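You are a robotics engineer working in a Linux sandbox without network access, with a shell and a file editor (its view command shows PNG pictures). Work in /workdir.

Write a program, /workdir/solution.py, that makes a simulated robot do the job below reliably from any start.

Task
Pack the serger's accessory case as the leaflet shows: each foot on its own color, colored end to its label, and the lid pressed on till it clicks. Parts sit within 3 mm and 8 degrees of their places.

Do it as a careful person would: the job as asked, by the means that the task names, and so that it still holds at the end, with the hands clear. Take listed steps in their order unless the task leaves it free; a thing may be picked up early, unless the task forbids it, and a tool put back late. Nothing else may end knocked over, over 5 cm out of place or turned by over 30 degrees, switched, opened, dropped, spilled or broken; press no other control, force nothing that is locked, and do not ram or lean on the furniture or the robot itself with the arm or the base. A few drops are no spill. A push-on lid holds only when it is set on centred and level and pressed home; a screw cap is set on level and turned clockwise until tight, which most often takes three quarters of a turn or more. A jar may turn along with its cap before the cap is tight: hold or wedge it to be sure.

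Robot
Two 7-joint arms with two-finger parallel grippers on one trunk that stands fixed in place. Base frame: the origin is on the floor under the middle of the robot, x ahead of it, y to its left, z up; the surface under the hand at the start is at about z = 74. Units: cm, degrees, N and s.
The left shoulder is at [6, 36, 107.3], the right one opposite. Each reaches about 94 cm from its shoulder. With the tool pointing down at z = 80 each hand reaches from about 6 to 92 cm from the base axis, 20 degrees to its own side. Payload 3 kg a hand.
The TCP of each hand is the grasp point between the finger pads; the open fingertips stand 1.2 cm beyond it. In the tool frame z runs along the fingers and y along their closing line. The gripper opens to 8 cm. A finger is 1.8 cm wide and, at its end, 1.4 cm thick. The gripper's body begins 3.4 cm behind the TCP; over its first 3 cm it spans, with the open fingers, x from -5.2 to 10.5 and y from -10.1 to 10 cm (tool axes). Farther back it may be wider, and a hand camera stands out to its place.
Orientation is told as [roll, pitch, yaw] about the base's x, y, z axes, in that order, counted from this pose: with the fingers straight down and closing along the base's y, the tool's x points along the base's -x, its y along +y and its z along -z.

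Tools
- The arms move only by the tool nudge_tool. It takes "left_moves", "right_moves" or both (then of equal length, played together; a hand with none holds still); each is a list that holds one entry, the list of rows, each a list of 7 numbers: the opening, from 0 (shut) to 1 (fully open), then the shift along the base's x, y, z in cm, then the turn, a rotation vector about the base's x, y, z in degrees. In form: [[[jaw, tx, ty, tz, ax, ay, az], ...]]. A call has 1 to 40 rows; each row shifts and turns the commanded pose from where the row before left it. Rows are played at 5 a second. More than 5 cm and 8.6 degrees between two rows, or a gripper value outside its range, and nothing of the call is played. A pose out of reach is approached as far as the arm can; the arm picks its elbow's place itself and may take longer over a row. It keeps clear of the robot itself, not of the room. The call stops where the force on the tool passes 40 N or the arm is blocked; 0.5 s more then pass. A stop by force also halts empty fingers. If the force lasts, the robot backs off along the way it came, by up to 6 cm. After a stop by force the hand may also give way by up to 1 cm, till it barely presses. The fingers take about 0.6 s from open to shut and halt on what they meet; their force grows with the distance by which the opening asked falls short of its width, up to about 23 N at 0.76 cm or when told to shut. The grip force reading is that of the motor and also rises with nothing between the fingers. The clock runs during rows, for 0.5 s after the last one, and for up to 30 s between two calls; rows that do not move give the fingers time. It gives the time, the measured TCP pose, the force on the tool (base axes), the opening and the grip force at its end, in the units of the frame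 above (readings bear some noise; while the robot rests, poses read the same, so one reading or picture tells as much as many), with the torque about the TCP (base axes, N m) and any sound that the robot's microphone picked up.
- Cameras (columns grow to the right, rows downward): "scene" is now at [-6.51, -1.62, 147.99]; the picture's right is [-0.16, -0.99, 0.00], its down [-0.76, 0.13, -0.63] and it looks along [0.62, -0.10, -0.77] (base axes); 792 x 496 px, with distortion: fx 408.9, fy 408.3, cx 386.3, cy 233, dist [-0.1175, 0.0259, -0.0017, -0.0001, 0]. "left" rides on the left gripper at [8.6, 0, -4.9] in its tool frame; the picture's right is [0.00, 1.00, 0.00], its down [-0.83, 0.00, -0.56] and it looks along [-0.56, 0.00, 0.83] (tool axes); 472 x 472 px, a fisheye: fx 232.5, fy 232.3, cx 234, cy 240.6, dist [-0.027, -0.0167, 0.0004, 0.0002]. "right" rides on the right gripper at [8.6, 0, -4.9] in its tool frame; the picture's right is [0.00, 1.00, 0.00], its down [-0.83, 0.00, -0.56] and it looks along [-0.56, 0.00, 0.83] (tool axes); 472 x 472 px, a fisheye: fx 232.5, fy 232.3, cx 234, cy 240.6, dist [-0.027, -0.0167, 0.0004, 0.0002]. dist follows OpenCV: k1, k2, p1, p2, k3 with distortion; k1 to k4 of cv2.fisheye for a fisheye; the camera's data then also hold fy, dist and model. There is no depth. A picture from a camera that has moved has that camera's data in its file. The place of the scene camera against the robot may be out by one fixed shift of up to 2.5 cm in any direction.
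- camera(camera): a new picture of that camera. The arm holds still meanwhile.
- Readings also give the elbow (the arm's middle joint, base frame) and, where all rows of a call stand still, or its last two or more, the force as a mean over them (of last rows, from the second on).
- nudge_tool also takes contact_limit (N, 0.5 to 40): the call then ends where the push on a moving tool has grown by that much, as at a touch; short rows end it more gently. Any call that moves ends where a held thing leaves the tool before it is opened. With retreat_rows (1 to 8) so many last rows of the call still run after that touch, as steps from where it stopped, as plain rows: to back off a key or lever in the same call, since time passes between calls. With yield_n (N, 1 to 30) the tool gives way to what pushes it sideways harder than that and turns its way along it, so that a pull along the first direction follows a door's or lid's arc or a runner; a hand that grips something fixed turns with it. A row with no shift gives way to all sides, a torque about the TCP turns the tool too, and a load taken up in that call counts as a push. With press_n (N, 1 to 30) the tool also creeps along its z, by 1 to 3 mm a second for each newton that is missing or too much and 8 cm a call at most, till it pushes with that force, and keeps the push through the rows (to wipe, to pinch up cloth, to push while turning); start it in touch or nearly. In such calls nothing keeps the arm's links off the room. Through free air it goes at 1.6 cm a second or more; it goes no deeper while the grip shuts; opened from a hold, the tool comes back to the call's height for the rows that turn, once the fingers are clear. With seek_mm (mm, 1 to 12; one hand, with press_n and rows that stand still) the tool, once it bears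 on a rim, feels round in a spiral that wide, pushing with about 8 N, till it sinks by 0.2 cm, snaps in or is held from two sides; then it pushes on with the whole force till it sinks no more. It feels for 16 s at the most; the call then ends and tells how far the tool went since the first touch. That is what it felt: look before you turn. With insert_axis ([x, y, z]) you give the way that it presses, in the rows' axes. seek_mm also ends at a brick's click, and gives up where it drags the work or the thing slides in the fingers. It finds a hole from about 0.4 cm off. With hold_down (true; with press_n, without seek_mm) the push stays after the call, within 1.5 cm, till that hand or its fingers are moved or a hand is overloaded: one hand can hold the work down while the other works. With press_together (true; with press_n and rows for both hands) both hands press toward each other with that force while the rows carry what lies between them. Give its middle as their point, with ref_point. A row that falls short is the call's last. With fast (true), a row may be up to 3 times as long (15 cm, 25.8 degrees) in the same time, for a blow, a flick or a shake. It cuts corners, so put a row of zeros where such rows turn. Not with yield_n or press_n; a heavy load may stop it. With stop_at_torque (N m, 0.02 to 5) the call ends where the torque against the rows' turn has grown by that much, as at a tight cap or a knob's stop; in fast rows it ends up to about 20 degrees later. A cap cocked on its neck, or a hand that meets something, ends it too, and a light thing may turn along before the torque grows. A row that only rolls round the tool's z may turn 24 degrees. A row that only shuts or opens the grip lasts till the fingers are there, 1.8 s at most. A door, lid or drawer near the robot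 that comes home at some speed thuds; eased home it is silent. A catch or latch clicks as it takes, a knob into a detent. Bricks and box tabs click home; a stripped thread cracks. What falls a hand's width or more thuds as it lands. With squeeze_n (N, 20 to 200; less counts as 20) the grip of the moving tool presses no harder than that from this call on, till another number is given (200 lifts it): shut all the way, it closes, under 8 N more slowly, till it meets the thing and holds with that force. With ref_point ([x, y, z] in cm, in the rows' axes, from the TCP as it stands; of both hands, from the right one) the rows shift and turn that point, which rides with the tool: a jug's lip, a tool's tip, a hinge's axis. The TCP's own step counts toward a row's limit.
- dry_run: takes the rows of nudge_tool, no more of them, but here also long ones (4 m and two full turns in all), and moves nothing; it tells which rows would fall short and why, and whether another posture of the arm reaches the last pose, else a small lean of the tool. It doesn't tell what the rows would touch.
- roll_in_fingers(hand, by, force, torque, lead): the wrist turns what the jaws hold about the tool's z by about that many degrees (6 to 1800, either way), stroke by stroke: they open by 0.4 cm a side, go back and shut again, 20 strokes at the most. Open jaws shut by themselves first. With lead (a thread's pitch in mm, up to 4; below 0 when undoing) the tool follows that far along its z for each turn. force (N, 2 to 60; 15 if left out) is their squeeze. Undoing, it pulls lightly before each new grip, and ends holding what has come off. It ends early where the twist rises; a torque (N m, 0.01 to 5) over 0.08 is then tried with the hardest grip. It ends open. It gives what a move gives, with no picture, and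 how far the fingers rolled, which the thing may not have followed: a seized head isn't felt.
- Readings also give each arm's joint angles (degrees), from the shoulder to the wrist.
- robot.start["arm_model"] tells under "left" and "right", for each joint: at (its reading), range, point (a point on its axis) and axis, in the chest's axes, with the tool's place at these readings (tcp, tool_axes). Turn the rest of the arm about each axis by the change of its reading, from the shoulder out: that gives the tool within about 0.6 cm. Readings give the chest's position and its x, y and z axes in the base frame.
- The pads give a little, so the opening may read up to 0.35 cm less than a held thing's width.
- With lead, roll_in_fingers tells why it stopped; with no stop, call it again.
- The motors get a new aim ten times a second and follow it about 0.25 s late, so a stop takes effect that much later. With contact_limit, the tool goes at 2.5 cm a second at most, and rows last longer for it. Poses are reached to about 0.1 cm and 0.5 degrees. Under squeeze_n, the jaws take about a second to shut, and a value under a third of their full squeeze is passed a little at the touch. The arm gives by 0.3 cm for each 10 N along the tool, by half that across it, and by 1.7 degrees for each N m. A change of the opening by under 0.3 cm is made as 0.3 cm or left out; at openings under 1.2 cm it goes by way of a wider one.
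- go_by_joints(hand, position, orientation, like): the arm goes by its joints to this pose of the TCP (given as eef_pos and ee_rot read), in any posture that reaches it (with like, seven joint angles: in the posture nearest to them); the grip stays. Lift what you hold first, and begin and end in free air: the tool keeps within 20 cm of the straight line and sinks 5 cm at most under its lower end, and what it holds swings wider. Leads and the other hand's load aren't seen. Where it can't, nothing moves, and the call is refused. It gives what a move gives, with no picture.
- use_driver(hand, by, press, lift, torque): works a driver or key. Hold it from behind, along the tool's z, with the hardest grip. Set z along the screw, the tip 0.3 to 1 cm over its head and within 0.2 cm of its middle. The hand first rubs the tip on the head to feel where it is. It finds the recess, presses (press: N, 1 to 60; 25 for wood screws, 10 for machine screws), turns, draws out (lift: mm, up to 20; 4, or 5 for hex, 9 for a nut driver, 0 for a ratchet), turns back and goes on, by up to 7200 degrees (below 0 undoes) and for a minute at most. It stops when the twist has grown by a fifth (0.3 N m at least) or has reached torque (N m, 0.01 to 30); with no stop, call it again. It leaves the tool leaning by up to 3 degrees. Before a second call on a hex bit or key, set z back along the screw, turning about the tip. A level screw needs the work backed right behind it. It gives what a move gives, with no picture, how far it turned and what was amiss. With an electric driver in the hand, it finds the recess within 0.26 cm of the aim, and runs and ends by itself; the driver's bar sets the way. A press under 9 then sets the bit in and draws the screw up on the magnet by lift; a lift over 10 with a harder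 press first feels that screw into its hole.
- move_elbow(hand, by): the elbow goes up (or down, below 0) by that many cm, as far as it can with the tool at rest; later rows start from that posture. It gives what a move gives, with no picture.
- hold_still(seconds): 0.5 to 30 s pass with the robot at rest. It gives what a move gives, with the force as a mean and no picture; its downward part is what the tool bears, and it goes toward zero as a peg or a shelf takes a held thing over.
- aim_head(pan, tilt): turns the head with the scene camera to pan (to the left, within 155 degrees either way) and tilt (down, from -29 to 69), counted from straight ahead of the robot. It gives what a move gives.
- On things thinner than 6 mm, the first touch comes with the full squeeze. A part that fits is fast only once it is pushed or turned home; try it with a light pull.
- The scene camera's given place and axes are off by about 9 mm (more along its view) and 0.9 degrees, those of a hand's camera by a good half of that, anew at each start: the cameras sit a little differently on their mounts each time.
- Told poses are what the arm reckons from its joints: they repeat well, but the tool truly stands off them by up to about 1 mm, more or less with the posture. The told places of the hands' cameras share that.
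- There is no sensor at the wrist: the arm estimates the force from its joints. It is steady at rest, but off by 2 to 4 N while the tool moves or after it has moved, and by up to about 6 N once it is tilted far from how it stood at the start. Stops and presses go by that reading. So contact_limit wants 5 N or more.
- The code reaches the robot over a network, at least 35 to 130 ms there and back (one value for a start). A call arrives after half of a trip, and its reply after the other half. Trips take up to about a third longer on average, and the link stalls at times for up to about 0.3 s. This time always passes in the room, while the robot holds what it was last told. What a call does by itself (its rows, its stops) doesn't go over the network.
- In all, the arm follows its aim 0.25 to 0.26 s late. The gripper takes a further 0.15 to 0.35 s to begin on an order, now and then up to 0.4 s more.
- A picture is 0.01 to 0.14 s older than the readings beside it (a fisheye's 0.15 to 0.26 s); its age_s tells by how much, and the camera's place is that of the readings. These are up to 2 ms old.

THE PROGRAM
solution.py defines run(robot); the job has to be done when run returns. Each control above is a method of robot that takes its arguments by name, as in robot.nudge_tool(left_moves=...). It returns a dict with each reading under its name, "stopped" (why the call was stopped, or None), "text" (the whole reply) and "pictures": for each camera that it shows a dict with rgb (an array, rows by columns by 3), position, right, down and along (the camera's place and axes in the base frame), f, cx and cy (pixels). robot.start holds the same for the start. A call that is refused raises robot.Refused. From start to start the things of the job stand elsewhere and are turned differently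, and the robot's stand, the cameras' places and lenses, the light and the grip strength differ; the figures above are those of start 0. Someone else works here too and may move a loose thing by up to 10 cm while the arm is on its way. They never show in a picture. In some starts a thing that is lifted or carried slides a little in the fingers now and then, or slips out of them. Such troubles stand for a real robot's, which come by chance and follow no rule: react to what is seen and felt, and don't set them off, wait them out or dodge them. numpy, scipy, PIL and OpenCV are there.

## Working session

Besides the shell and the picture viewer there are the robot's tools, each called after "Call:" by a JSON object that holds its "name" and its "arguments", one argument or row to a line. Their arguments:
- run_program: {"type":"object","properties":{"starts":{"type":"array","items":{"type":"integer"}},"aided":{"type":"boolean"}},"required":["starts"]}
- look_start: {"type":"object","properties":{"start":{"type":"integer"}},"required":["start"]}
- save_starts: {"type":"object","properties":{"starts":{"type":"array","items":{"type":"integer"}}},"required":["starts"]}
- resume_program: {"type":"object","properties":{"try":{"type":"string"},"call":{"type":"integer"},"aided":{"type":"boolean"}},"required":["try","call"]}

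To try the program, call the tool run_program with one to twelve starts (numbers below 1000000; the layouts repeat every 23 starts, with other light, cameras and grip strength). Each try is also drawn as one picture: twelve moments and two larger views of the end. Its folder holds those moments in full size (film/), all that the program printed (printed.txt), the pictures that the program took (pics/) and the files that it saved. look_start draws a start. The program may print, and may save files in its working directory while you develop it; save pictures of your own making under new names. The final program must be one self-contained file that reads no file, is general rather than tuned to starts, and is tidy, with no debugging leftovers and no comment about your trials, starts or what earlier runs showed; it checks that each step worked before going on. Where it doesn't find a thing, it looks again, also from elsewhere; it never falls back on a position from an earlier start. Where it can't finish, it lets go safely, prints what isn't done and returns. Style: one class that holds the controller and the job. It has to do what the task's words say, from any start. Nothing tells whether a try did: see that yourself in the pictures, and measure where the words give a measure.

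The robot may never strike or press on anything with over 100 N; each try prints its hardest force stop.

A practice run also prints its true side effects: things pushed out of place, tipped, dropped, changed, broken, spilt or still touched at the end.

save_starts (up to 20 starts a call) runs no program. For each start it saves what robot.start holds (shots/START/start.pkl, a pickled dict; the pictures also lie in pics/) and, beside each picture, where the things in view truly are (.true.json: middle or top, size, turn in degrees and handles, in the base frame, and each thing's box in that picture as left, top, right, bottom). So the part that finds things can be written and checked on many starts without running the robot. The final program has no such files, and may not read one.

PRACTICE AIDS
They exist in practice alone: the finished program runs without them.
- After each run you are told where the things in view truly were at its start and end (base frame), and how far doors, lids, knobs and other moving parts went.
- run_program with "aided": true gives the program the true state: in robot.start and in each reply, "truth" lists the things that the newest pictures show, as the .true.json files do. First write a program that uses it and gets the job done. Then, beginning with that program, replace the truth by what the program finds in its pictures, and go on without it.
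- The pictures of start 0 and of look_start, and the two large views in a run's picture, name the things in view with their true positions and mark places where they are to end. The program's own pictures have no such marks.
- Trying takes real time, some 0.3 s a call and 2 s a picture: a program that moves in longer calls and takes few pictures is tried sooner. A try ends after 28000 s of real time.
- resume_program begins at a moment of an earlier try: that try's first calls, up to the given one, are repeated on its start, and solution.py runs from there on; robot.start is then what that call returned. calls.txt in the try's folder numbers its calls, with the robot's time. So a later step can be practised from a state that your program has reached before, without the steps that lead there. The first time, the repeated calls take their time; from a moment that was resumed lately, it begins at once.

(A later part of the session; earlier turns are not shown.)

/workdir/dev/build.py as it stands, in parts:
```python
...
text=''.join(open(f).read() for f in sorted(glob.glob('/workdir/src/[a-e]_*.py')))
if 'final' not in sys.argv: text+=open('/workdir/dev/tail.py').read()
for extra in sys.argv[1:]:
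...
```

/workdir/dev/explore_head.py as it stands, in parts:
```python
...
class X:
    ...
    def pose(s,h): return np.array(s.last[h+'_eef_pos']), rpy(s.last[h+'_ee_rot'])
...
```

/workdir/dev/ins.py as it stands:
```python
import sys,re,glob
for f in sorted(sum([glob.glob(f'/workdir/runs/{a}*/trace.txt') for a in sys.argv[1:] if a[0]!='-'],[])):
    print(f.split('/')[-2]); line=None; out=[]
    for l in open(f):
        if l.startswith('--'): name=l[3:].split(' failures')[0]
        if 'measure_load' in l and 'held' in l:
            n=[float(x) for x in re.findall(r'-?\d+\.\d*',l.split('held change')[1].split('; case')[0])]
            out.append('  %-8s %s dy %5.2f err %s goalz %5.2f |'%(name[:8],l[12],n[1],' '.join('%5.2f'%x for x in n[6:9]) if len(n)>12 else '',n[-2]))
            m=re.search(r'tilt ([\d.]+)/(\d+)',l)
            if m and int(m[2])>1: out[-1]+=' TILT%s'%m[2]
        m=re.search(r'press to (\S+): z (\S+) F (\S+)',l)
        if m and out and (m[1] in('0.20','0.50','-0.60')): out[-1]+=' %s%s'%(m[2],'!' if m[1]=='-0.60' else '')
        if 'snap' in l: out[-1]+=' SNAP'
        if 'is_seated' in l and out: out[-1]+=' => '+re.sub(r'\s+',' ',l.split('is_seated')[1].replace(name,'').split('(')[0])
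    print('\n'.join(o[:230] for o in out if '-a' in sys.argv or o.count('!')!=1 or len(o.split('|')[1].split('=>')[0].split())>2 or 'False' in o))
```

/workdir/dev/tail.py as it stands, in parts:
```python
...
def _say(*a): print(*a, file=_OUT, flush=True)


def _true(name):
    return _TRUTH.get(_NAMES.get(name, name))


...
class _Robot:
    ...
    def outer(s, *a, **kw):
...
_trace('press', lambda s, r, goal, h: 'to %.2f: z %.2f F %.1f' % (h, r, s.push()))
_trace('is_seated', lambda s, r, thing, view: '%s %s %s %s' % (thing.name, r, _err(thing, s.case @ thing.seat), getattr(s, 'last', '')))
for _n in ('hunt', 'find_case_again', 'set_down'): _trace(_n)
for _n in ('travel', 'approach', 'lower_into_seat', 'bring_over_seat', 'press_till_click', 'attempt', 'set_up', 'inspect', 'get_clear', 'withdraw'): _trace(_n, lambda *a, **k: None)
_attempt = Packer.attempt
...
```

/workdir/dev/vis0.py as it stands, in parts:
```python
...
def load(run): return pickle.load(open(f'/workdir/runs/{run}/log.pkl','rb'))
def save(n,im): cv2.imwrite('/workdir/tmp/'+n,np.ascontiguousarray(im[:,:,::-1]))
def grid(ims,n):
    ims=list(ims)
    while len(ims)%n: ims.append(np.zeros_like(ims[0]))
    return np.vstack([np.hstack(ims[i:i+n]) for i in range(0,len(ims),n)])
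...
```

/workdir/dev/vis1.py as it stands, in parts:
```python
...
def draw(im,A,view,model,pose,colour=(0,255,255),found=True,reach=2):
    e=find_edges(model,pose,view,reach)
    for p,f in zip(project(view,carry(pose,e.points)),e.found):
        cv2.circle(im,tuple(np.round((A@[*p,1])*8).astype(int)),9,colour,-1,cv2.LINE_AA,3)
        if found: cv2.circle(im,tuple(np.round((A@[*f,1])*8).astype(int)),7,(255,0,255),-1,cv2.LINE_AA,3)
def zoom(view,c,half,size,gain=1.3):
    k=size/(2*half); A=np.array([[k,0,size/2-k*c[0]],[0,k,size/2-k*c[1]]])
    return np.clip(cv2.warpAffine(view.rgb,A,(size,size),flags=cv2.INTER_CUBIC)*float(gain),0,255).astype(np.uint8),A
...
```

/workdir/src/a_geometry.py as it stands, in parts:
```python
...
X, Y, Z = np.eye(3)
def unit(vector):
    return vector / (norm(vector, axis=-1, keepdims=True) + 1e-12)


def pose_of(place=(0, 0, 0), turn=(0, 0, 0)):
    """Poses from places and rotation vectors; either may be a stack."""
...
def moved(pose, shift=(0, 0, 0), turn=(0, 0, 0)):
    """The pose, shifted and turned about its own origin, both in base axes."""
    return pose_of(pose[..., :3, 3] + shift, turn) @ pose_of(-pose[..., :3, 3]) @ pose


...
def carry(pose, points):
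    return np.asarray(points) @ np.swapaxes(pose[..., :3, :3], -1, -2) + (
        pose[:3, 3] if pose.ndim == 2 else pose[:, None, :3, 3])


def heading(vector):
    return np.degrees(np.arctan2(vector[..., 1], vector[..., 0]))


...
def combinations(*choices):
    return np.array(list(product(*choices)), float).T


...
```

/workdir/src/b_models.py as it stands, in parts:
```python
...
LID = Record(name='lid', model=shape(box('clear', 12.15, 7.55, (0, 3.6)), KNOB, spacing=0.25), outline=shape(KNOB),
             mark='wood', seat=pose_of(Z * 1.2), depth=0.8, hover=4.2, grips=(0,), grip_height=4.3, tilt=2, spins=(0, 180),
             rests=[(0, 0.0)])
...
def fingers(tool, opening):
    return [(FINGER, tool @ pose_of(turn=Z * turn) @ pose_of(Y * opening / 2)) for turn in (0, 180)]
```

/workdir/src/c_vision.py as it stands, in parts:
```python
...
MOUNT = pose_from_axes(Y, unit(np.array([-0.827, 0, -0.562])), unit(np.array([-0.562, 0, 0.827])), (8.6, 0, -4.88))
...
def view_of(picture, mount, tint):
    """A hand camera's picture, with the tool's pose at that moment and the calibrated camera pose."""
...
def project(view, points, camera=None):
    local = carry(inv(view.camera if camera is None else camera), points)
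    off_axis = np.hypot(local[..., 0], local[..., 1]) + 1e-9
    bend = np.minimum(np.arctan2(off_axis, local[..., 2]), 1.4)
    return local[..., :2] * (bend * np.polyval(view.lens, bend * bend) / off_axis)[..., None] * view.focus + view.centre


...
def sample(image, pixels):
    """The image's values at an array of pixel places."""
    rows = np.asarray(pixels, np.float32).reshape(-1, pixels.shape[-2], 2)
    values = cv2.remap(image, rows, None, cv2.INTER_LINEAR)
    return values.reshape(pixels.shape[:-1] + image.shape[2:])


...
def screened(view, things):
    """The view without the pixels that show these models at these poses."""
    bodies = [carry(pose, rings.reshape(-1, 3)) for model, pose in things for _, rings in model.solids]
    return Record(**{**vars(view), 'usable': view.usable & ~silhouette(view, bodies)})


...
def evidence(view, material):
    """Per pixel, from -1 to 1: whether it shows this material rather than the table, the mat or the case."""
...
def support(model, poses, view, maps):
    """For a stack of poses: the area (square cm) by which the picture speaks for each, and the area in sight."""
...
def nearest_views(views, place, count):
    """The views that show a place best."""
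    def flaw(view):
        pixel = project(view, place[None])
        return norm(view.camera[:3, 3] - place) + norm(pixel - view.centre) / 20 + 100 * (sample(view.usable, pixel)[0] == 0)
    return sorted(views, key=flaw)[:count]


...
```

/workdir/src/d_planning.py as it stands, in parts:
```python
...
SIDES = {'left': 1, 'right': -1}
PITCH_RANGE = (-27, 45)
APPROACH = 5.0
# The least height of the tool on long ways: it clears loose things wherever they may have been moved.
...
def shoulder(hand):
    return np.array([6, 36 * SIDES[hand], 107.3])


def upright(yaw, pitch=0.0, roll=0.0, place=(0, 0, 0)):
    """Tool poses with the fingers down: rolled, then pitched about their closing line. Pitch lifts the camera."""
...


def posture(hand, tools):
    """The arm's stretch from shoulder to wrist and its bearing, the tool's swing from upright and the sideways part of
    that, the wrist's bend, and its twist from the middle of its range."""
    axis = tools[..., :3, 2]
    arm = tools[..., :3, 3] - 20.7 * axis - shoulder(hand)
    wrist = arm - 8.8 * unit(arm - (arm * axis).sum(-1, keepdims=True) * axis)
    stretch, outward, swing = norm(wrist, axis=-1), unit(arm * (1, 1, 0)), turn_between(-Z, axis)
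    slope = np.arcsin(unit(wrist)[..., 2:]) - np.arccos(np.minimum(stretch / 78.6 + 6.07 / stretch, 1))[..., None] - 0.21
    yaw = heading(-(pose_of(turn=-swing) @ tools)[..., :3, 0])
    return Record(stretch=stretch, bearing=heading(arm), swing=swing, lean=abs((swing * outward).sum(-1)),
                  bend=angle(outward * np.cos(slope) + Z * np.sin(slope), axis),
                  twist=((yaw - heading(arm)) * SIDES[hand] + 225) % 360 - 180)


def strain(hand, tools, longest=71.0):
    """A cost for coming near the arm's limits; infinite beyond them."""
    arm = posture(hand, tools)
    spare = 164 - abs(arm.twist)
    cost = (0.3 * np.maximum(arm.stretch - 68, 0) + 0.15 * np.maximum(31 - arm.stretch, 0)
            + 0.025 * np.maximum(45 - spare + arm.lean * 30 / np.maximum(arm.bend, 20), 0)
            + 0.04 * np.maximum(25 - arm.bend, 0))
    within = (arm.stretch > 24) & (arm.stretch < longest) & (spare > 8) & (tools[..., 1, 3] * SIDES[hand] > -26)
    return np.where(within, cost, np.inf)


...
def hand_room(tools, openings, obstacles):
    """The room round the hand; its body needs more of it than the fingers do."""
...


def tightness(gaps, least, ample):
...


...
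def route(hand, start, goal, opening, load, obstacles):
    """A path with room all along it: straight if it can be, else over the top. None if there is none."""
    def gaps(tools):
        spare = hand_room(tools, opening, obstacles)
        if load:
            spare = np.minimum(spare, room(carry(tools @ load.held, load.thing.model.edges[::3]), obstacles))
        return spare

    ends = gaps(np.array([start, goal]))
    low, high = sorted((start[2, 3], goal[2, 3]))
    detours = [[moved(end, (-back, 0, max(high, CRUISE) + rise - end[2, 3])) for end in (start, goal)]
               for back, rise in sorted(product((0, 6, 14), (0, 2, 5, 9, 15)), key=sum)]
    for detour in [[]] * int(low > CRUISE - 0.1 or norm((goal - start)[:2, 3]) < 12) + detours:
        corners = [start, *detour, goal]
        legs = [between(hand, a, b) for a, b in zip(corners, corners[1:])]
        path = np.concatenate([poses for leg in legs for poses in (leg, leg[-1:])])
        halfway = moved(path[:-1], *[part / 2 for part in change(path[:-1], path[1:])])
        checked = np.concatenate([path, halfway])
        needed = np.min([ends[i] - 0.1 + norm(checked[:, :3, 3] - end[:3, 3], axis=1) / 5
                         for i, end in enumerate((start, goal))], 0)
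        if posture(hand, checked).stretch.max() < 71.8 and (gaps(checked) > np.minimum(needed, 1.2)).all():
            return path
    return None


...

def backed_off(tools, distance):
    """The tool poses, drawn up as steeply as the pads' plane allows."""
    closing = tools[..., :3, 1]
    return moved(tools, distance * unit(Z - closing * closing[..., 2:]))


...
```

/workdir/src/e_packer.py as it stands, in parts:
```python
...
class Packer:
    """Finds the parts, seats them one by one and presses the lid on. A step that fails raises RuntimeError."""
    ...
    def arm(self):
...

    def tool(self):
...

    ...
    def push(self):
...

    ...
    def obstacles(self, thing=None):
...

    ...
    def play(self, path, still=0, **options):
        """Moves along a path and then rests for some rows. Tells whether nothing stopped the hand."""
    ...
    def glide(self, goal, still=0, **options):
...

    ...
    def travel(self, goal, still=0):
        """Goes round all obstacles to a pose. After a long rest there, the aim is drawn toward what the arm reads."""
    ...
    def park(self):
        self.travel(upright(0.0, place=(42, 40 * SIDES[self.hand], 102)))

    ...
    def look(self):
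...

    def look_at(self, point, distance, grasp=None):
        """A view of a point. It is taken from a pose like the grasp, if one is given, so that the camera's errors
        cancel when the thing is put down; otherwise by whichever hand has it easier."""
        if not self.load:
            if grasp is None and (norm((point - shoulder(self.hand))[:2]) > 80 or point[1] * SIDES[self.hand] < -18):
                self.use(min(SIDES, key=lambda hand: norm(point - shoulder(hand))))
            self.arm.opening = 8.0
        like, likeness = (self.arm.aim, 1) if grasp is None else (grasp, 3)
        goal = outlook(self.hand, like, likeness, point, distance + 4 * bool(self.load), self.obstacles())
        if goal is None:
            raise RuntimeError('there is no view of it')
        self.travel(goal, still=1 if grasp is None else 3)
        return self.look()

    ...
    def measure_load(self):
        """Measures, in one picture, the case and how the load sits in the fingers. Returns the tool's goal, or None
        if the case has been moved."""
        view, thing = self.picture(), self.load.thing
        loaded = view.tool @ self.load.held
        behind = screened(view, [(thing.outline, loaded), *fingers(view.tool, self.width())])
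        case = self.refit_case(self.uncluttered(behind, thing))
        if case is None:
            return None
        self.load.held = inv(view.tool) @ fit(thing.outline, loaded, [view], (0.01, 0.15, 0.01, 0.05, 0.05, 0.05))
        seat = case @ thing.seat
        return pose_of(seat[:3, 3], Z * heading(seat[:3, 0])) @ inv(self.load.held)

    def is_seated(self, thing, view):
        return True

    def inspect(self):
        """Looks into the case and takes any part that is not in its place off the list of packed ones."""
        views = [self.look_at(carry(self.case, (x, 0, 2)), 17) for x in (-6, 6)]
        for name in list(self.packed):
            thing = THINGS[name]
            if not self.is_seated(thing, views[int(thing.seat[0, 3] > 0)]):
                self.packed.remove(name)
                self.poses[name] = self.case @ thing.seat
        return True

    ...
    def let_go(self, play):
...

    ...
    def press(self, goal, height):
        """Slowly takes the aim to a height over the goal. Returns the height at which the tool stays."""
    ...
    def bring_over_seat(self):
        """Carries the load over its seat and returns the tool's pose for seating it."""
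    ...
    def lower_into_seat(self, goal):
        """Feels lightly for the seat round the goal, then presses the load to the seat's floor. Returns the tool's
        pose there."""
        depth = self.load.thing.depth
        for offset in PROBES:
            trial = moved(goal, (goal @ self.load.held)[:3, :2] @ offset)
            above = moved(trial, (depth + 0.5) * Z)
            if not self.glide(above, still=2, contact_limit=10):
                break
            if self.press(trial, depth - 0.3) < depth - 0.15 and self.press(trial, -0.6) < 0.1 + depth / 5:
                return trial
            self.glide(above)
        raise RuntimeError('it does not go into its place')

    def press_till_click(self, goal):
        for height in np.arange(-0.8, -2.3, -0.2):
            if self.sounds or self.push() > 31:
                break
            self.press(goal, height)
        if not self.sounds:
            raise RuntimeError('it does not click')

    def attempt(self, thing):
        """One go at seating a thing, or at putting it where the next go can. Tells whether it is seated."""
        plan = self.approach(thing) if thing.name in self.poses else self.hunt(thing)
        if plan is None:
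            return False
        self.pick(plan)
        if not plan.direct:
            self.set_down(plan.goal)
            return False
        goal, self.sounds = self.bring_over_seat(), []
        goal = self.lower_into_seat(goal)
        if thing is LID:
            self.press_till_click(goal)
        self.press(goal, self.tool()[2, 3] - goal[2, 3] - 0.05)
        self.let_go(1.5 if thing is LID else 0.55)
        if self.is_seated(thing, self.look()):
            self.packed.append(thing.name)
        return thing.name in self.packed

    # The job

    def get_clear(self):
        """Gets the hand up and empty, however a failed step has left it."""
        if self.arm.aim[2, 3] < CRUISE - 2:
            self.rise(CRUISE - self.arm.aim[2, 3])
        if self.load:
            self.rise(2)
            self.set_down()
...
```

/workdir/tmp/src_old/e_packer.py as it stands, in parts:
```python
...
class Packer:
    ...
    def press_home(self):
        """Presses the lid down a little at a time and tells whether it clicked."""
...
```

```bash
cd /workdir; cat >> dev/vis1.py <<'EOF'
import json
def picview(run,name,mount,tint):
    p=json.load(open(f'/workdir/runs/{run}/pics/{name}.json')); p['rgb']=cv2.imread(f'/workdir/runs/{run}/pics/{name}.png')[:,:,::-1].copy()
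    m=moved(MOUNT,mount[:3],mount[3:]); v=view_of(p,m,np.array(tint)); v=screened(v,fingers(v.tool,8)); v.rgb=p['rgb']; return v
EOF
ls runs/016_start3/pics | grep png | sed -n '18,32p' | tr '\n' ' '; grep -n camera runs/016_start3/calls.txt | head -30 | tail -4
cat > tmp/l1.py <<'EOF'
exec(open('/workdir/dev/vis1.py').read())
import os
ims=[]
cal={'016_start3':([0.46,0.4,-1.21,0.04,-0.05,-0.21],[0.09,-0.14],(69.7,-36.7,7)),'016_start5':([-0.08,0.41,1.07,0.08,-0.26,-0.23],[0.03,-0.1],(67.8,-32.4,179)),
 '016_start2':([0.63,-0.17,0.4,-0.25,-0.58,-0.08],[0.07,-0.14],(60.5,-22,-35))}
calr={'016_start3':([0.29,0.47,-0.51,0.5,-0.09,0.31],[0.06,-0.12]),'016_start5':([0.28,0.38,0.6,-0.28,0.12,-0.58],[0,-0.09]),'016_start2':([0.08,0.09,0.23,0.41,-0.56,-0.21],[0.07,-0.15])}
for run,(m,t,(x,y,yaw)) in cal.items():
    names=sorted(n[:-4] for n in os.listdir(f'/workdir/runs/{run}/pics') if n.endswith('png'))[19:30]
    vs=[picview(run,n,*((m,t) if 'left' in n else calr[run])) for n in names]
    P=pose_of((x,y,74.9),Z*yaw)
    for v in nearest_views(vs,np.array([x,y,80]),2):
        c=project(v,carry(P,Z[None]*4.6))[0]; im,A=zoom(v,c,50,300); draw(im,A,v,LID.outline,P,found=False); ims.append(im)
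        ev=evidence(v,'wood'); print(run,support(LID.model,P[None],v,{'wood':ev}),sample(v.hue,project(v,carry(P,Z[None]*5.6))),sample(v.brightness,project(v,carry(P,Z[None]*5.6))))
        ims.append(cv2.warpAffine(np.dstack([np.clip(ev*127+128,0,255)]*3).astype(np.uint8),A,(300,300)))
save('a.png',grid(ims,4))
EOF
python3 tmp/l1.py
```

```text
040_left.png 043_left.png 045_left.png 048_left.png 050_left.png 052_left.png 055_left.png 057_left.png 061_right.png 064_right.png 066_right.png 068_right.png 071_right.png 076_left.png 079_left.png 57:57 92.7 s camera
61:61 128.6 s camera
64:64 131.9 s camera
66:66 135.0 s camera
016_start3 (array([-5.891]), array([11.255])) [[ 0.17  -0.336]] [4.312]
016_start3 (array([-6.163]), array([11.071])) [[ 0.077 -0.201]] [5.055]
016_start5 (array([1.849]), array([10.249])) [[ 0.276 -0.391]] [4.553]
016_start5 (array([-2.827]), array([10.248])) [[ 0.162 -0.276]] [5.18]
016_start2 (array([0.19]), array([13.493])) [[ 0.236 -0.327]] [4.675]
016_start2 (array([-0.467]), array([13.793])) [[ 0.143 -0.259]] [5.105]
```

View /workdir/tmp/a.png

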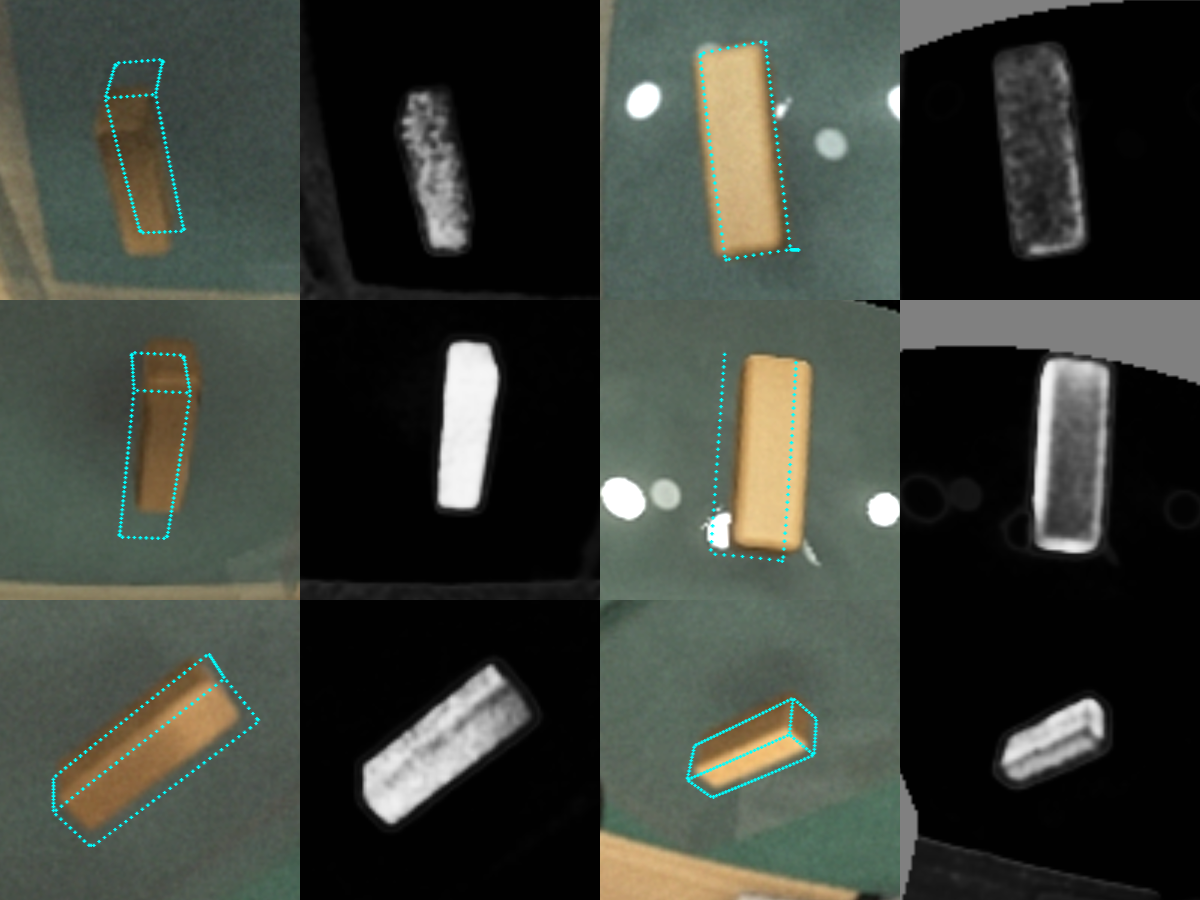

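```bash
cd /workdir; cat > dev/sub.py <<'EOF'
def sub(path, old, new):
    path='/workdir/'+path; s=open(path).read(); assert s.count(old)==1,(path,old,s.count(old)); open(path,'w').write(s.replace(old,new))
def between(path, start, end, new):
    path='/workdir/'+path; s=open(path).read(); assert s.count(start)==1,(start,s.count(start)); i=s.index(start); j=s.index(end,i) if end else len(s); open(path,'w').write(s[:i]+new+s[j:])
a,b,c,d,e,tail='src/a_geometry.py','src/b_models.py','src/c_vision.py','src/d_planning.py','src/e_packer.py','dev/tail.py'
EOF
python3 - <<'EOF'
exec(open('/workdir/dev/sub.py').read())
sub(d,'''PITCH_RANGE''' + ''' = (-27, 45)
''','''PARKING = {'left': (42, 40, 102), 'right': (40, -52, 102)}
PITCH_RANGE = (-27, 45)
''')
sub(d,'''that, the wrist's bend, and its twist from the middle of its range."""''','''that, the wrist's bend, its twist from the middle of its range, and the distance from the other, parked hand."""''')
sub(d,'''    return Record(stretch=stretch, bearing=heading(arm), swing=swing, lean=abs((swing * outward).sum(-1)),
''','''    gap = tools[..., :2, 3] - next(place[:2] for other, place in PARKING.items() if other != hand)
    return Record(stretch=stretch, bearing=heading(arm), swing=swing, lean=abs((swing * outward).sum(-1)),
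                  apart=np.minimum(norm(gap, axis=-1), norm(gap - 26 * axis[..., :2], axis=-1)),
''')
sub(d,'''    within = (arm.stretch > 24) & (arm.stretch < longest) & (spare > 8) & (tools[..., 1, 3] * SIDES[hand] > -26)
    return np.where(within, cost, np.inf)''','''    within = (arm.stretch > 24) & (arm.stretch < longest) & (spare > 8) & (arm.apart > 26)
    return np.where(within & (tools[..., 1, 3] * SIDES[hand] > -26), cost, np.inf)''')
sub(d,'''        if posture(hand, checked).stretch.max() < 71.8 and (gaps(checked) > np.minimum(needed, 1.2)).all():
''','''        arm = posture(hand, checked)
        if arm.stretch.max() < 71.8 and arm.apart.min() > 23 and (gaps(checked) > np.minimum(needed, 1.2)).all():
''')
sub(d,'''def backed_off(''','''def side_view(hand, tool, obstacles):
    """The tool's pose turned by about a quarter round the vertical, or None if there is no room for that."""
    turn, back = combinations((90, -90, 65, -65), (0, 3))
    tools = moved(tool, np.outer(back, unit(shoulder(hand) - tool[:3, 3])), np.outer(turn, Z))
    costs = strain(hand, tools) + abs(abs(turn) - 90) / 25 + back / 3 + tightness(hand_room(tools, 8, obstacles), 1.2, 1.2)
    return tools[costs.argmin()] if np.isfinite(costs.min()) else None


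def backed_off(''')
sub(e,'''self.travel(upright(0.0, place=(42, 40 * SIDES[self.hand], 102)))''','''self.travel(upright(0.0, place=PARKING[self.hand]))''')
sub(e,'''point[1] * SIDES[self.hand] < -18''','''point[1] * SIDES[self.hand] < -12''')
sub(e,'''        seat = case @ thing.seat
        return pose_of(seat[:3, 3], Z * heading(seat[:3, 0])) @ inv(self.load.held)
''','''        seat = case @ thing.seat
        return pose_of((*seat[:2, 3], self.case[2, 3] + thing.seat[2, 3]), Z * heading(seat[:3, 0])) @ inv(self.load.held)
''')
between(e,'''    def is_seated(''','''    def inspect(''','''    def is_seated(self, thing, views):
        return True

    def check_seat(self, thing):
        """Looks at a part that has just been let go, along it and from the side, and tells whether it is seated."""
        self.arm.opening = 8.0
        self.play(self.arm.aim[None], still=2)
        views, side = [self.look()], side_view(self.hand, self.arm.aim, self.obstacles())
        if side is not None:
            self.travel(side, still=2)
            views.append(self.look())
        return self.is_seated(thing, views)

''')
sub(e,'''self.is_seated(thing, views[int(thing.seat[0, 3] > 0)])''','''self.is_seated(thing, [views[int(thing.seat[0, 3] > 0)]])''')
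sub(e,'''self.press(trial, -0.6) < 0.1 + depth / 5:''','''self.press_home(trial):''')
between(e,'''    def press_till_click(''','''    def attempt(''','''    def press_home(self, goal):
        """Presses the load to the floor of its seat, and the lid on till it clicks. Tells whether it went home."""
        self.sounds = []
        down = self.press(goal, -0.6) < 0.4 * self.load.thing.depth
        if self.load.thing is not LID:
            return down
        while down and not self.sounds and self.push() < 31 and self.arm.aim[2, 3] > goal[2, 3] - 2.2:
            self.press(goal, self.arm.aim[2, 3] - goal[2, 3] - 0.2)
        return bool(self.sounds)

''')
between(e,'''        goal, self.sounds = self.bring_over_seat(), []''','''    # The job''','''        goal = self.lower_into_seat(self.bring_over_seat())
        self.press(goal, self.tool()[2, 3] - goal[2, 3] - 0.05)
        self.let_go(1.5 if thing is LID else 0.55)
        if thing is LID or self.check_seat(thing):
            self.packed.append(thing.name)
        return thing.name in self.packed

''')
sub(tail,"'press_till_click', ","'check_seat', ")
sub(tail,"lambda s, r, thing, view: '%s %s %s %s'","lambda s, r, thing, views: '%s %s %s %s'")
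EOF
cat > dev/x_crutch.py <<'EOF'

# ---- dataset crutches: truth decides is_seated and helps with lid and case; some parts are misplaced on purpose
_rng = np.random.default_rng(int(_time.time() * 1000) % 100000); _bad = set()
def _truly_seated(s, thing, views):
    t, c = _true(thing.name), _true('case')
    want = carry(pose_of((*c['centre'][:2], 74.9), Z * c['yaw']) @ thing.seat, (thing.model.low * (1, 1, 0) + thing.model.high) / 2)
    ok = t['tilt'] < 2 and norm((want - t['centre'])[:2]) < 0.45 and t['centre'][2] - want[2] < 0.2
    _say('     truly', thing.name, ok, np.array(t['centre']) - want, t['tilt'])
    return ok
Packer.is_seated = _truly_seated
_lower = Packer.lower_into_seat
def _badly(s, goal):
    thing = s.load.thing
    if thing is LID or thing.name in _bad or _rng.random() > 0.35: return _lower(s, goal)
    _bad.add(thing.name)
    offset = [(0.3, 0), (-0.3, 0), (0.45, 0), (-0.45, 0), (0.25, 0.05), (-0.25, -0.05), (0, 0.27), (0, -0.27)][_rng.integers(8)]
    trial = moved(goal, (goal @ s.load.held)[:3, :2] @ offset); _say('     BAD', offset)
    s.glide(moved(trial, Z), still=2); s.press(trial, 0.2); s.press(trial, -0.6 if offset[0] else 0.2)
    return trial
Packer.lower_into_seat = _badly
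_note = Packer.note
def _helped(s, thing, g):
    if thing is LID and g is not None and _true('lid') and norm((g.pose[:3, 3] - _true('lid')['centre'])[:2]) < 1: g.worth = max(g.worth, 1.6)
    return _note(s, thing, g)
Packer.note = _helped
_again = Packer.find_case_again
def _again2(s):
    try: _again(s)
    except RuntimeError: _say('     crutch: case kept')
Packer.find_case_again = _again2
ATTEMPTS, ROUNDS = 7, 1
EOF
python3 dev/build.py dev/x_crutch.py; python3 dev/t_plan.py 1 4 7 9 | cut -c1-170
```

```text
1471 lines
layout 1
   piping foot l RELOC ax0 skew 16 pitch -22 roll -0 open 6.8/4.4 at -0.1 tipz 0.38 str 68.0 tw 78 -> [64.  36.  74.6] pitch 45 str 67.0 tw 29 tilt 23 0.8s
   needle inserter l RELOC ax1 skew 0 pitch -4 roll -0 open 3.6/1.2 at 0.3 tipz 0.25 str 67.2 tw -10 -> [64. 16. 75.] pitch -4 str 53.0 tw 105 tilt 0 0.6s
   looper brush r RELOC ax1 skew 0 pitch 7 roll -0 open 8.0/1.2 at 0.3 tipz 0.25 str 66.8 tw -18 -> [61. 12. 75.] pitch 7 str 66.0 tw 105 tilt 0 0.8s
layout 4
   beading foot l RELOC ax1 skew 17 pitch 32 roll 2 open 5.5/1.8 at -0.3 tipz 0.70 str 71.3 tw -131 -> [55.   8.  74.1] pitch 45 str 42.0 tw -96 tilt 2 0.7s
   thimble l RELOC ax1 skew 0 pitch 0 roll -0 open 4.3/1.9 at -0.0 tipz 0.25 str 48.2 tw -49 -> [55.   4.  74.1] pitch 0 str 50.9 tw -102 tilt 0 0.6s
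   needle case l RELOC ax0 skew 5 pitch 30 roll 0 open 8.0/5.7 at -0.6 tipz 0.22 str 71.4 tw -120 -> [52.  8. 74.] pitch 30 str 40.7 tw -97 tilt 0 0.6s
   oil bottle l RELOC ax0 skew 1 pitch -27 roll 0 open 8.0/6.6 at 0.0 tipz 0.65 str 41.6 tw 58 -> [52.  12.  74.6] pitch 45 str 60.3 tw 66 tilt 18 0.8s
   needle inserter l RELOC ax0 skew 9 pitch -27 roll 0 open 8.0/6.8 at 0.2 tipz 0.29 str 71.5 tw 27 -> [49.  12.  74.1] pitch -27 str 36.7 tw 80 tilt 0 0.6s
layout 7
layout 9
   cording foot l RELOC ax1 skew 6 pitch 43 roll 6 open 3.6/1.8 at -0.5 tipz 0.43 str 70.1 tw -152 -> [64. 24. 75.] pitch 43 str 44.0 tw -94 tilt 0 1.0s
   thimble l RELOC ax0 skew 16 pitch -22 roll -0 open 4.5/1.9 at -0.0 tipz 0.38 str 66.1 tw 45 -> [64.  28.  75.6] pitch 45 str 59.1 tw 101 tilt 29 0.6s
   needle case l direct ax1 skew 180 pitch -0 roll 0 open 2.1/1.5 at 0.0 tipz 0.52 str 68.7 tw -7 -> [62.8 -5.8 76.4] pitch -0 str 62.3 tw -9 tilt 0 0.1s
```

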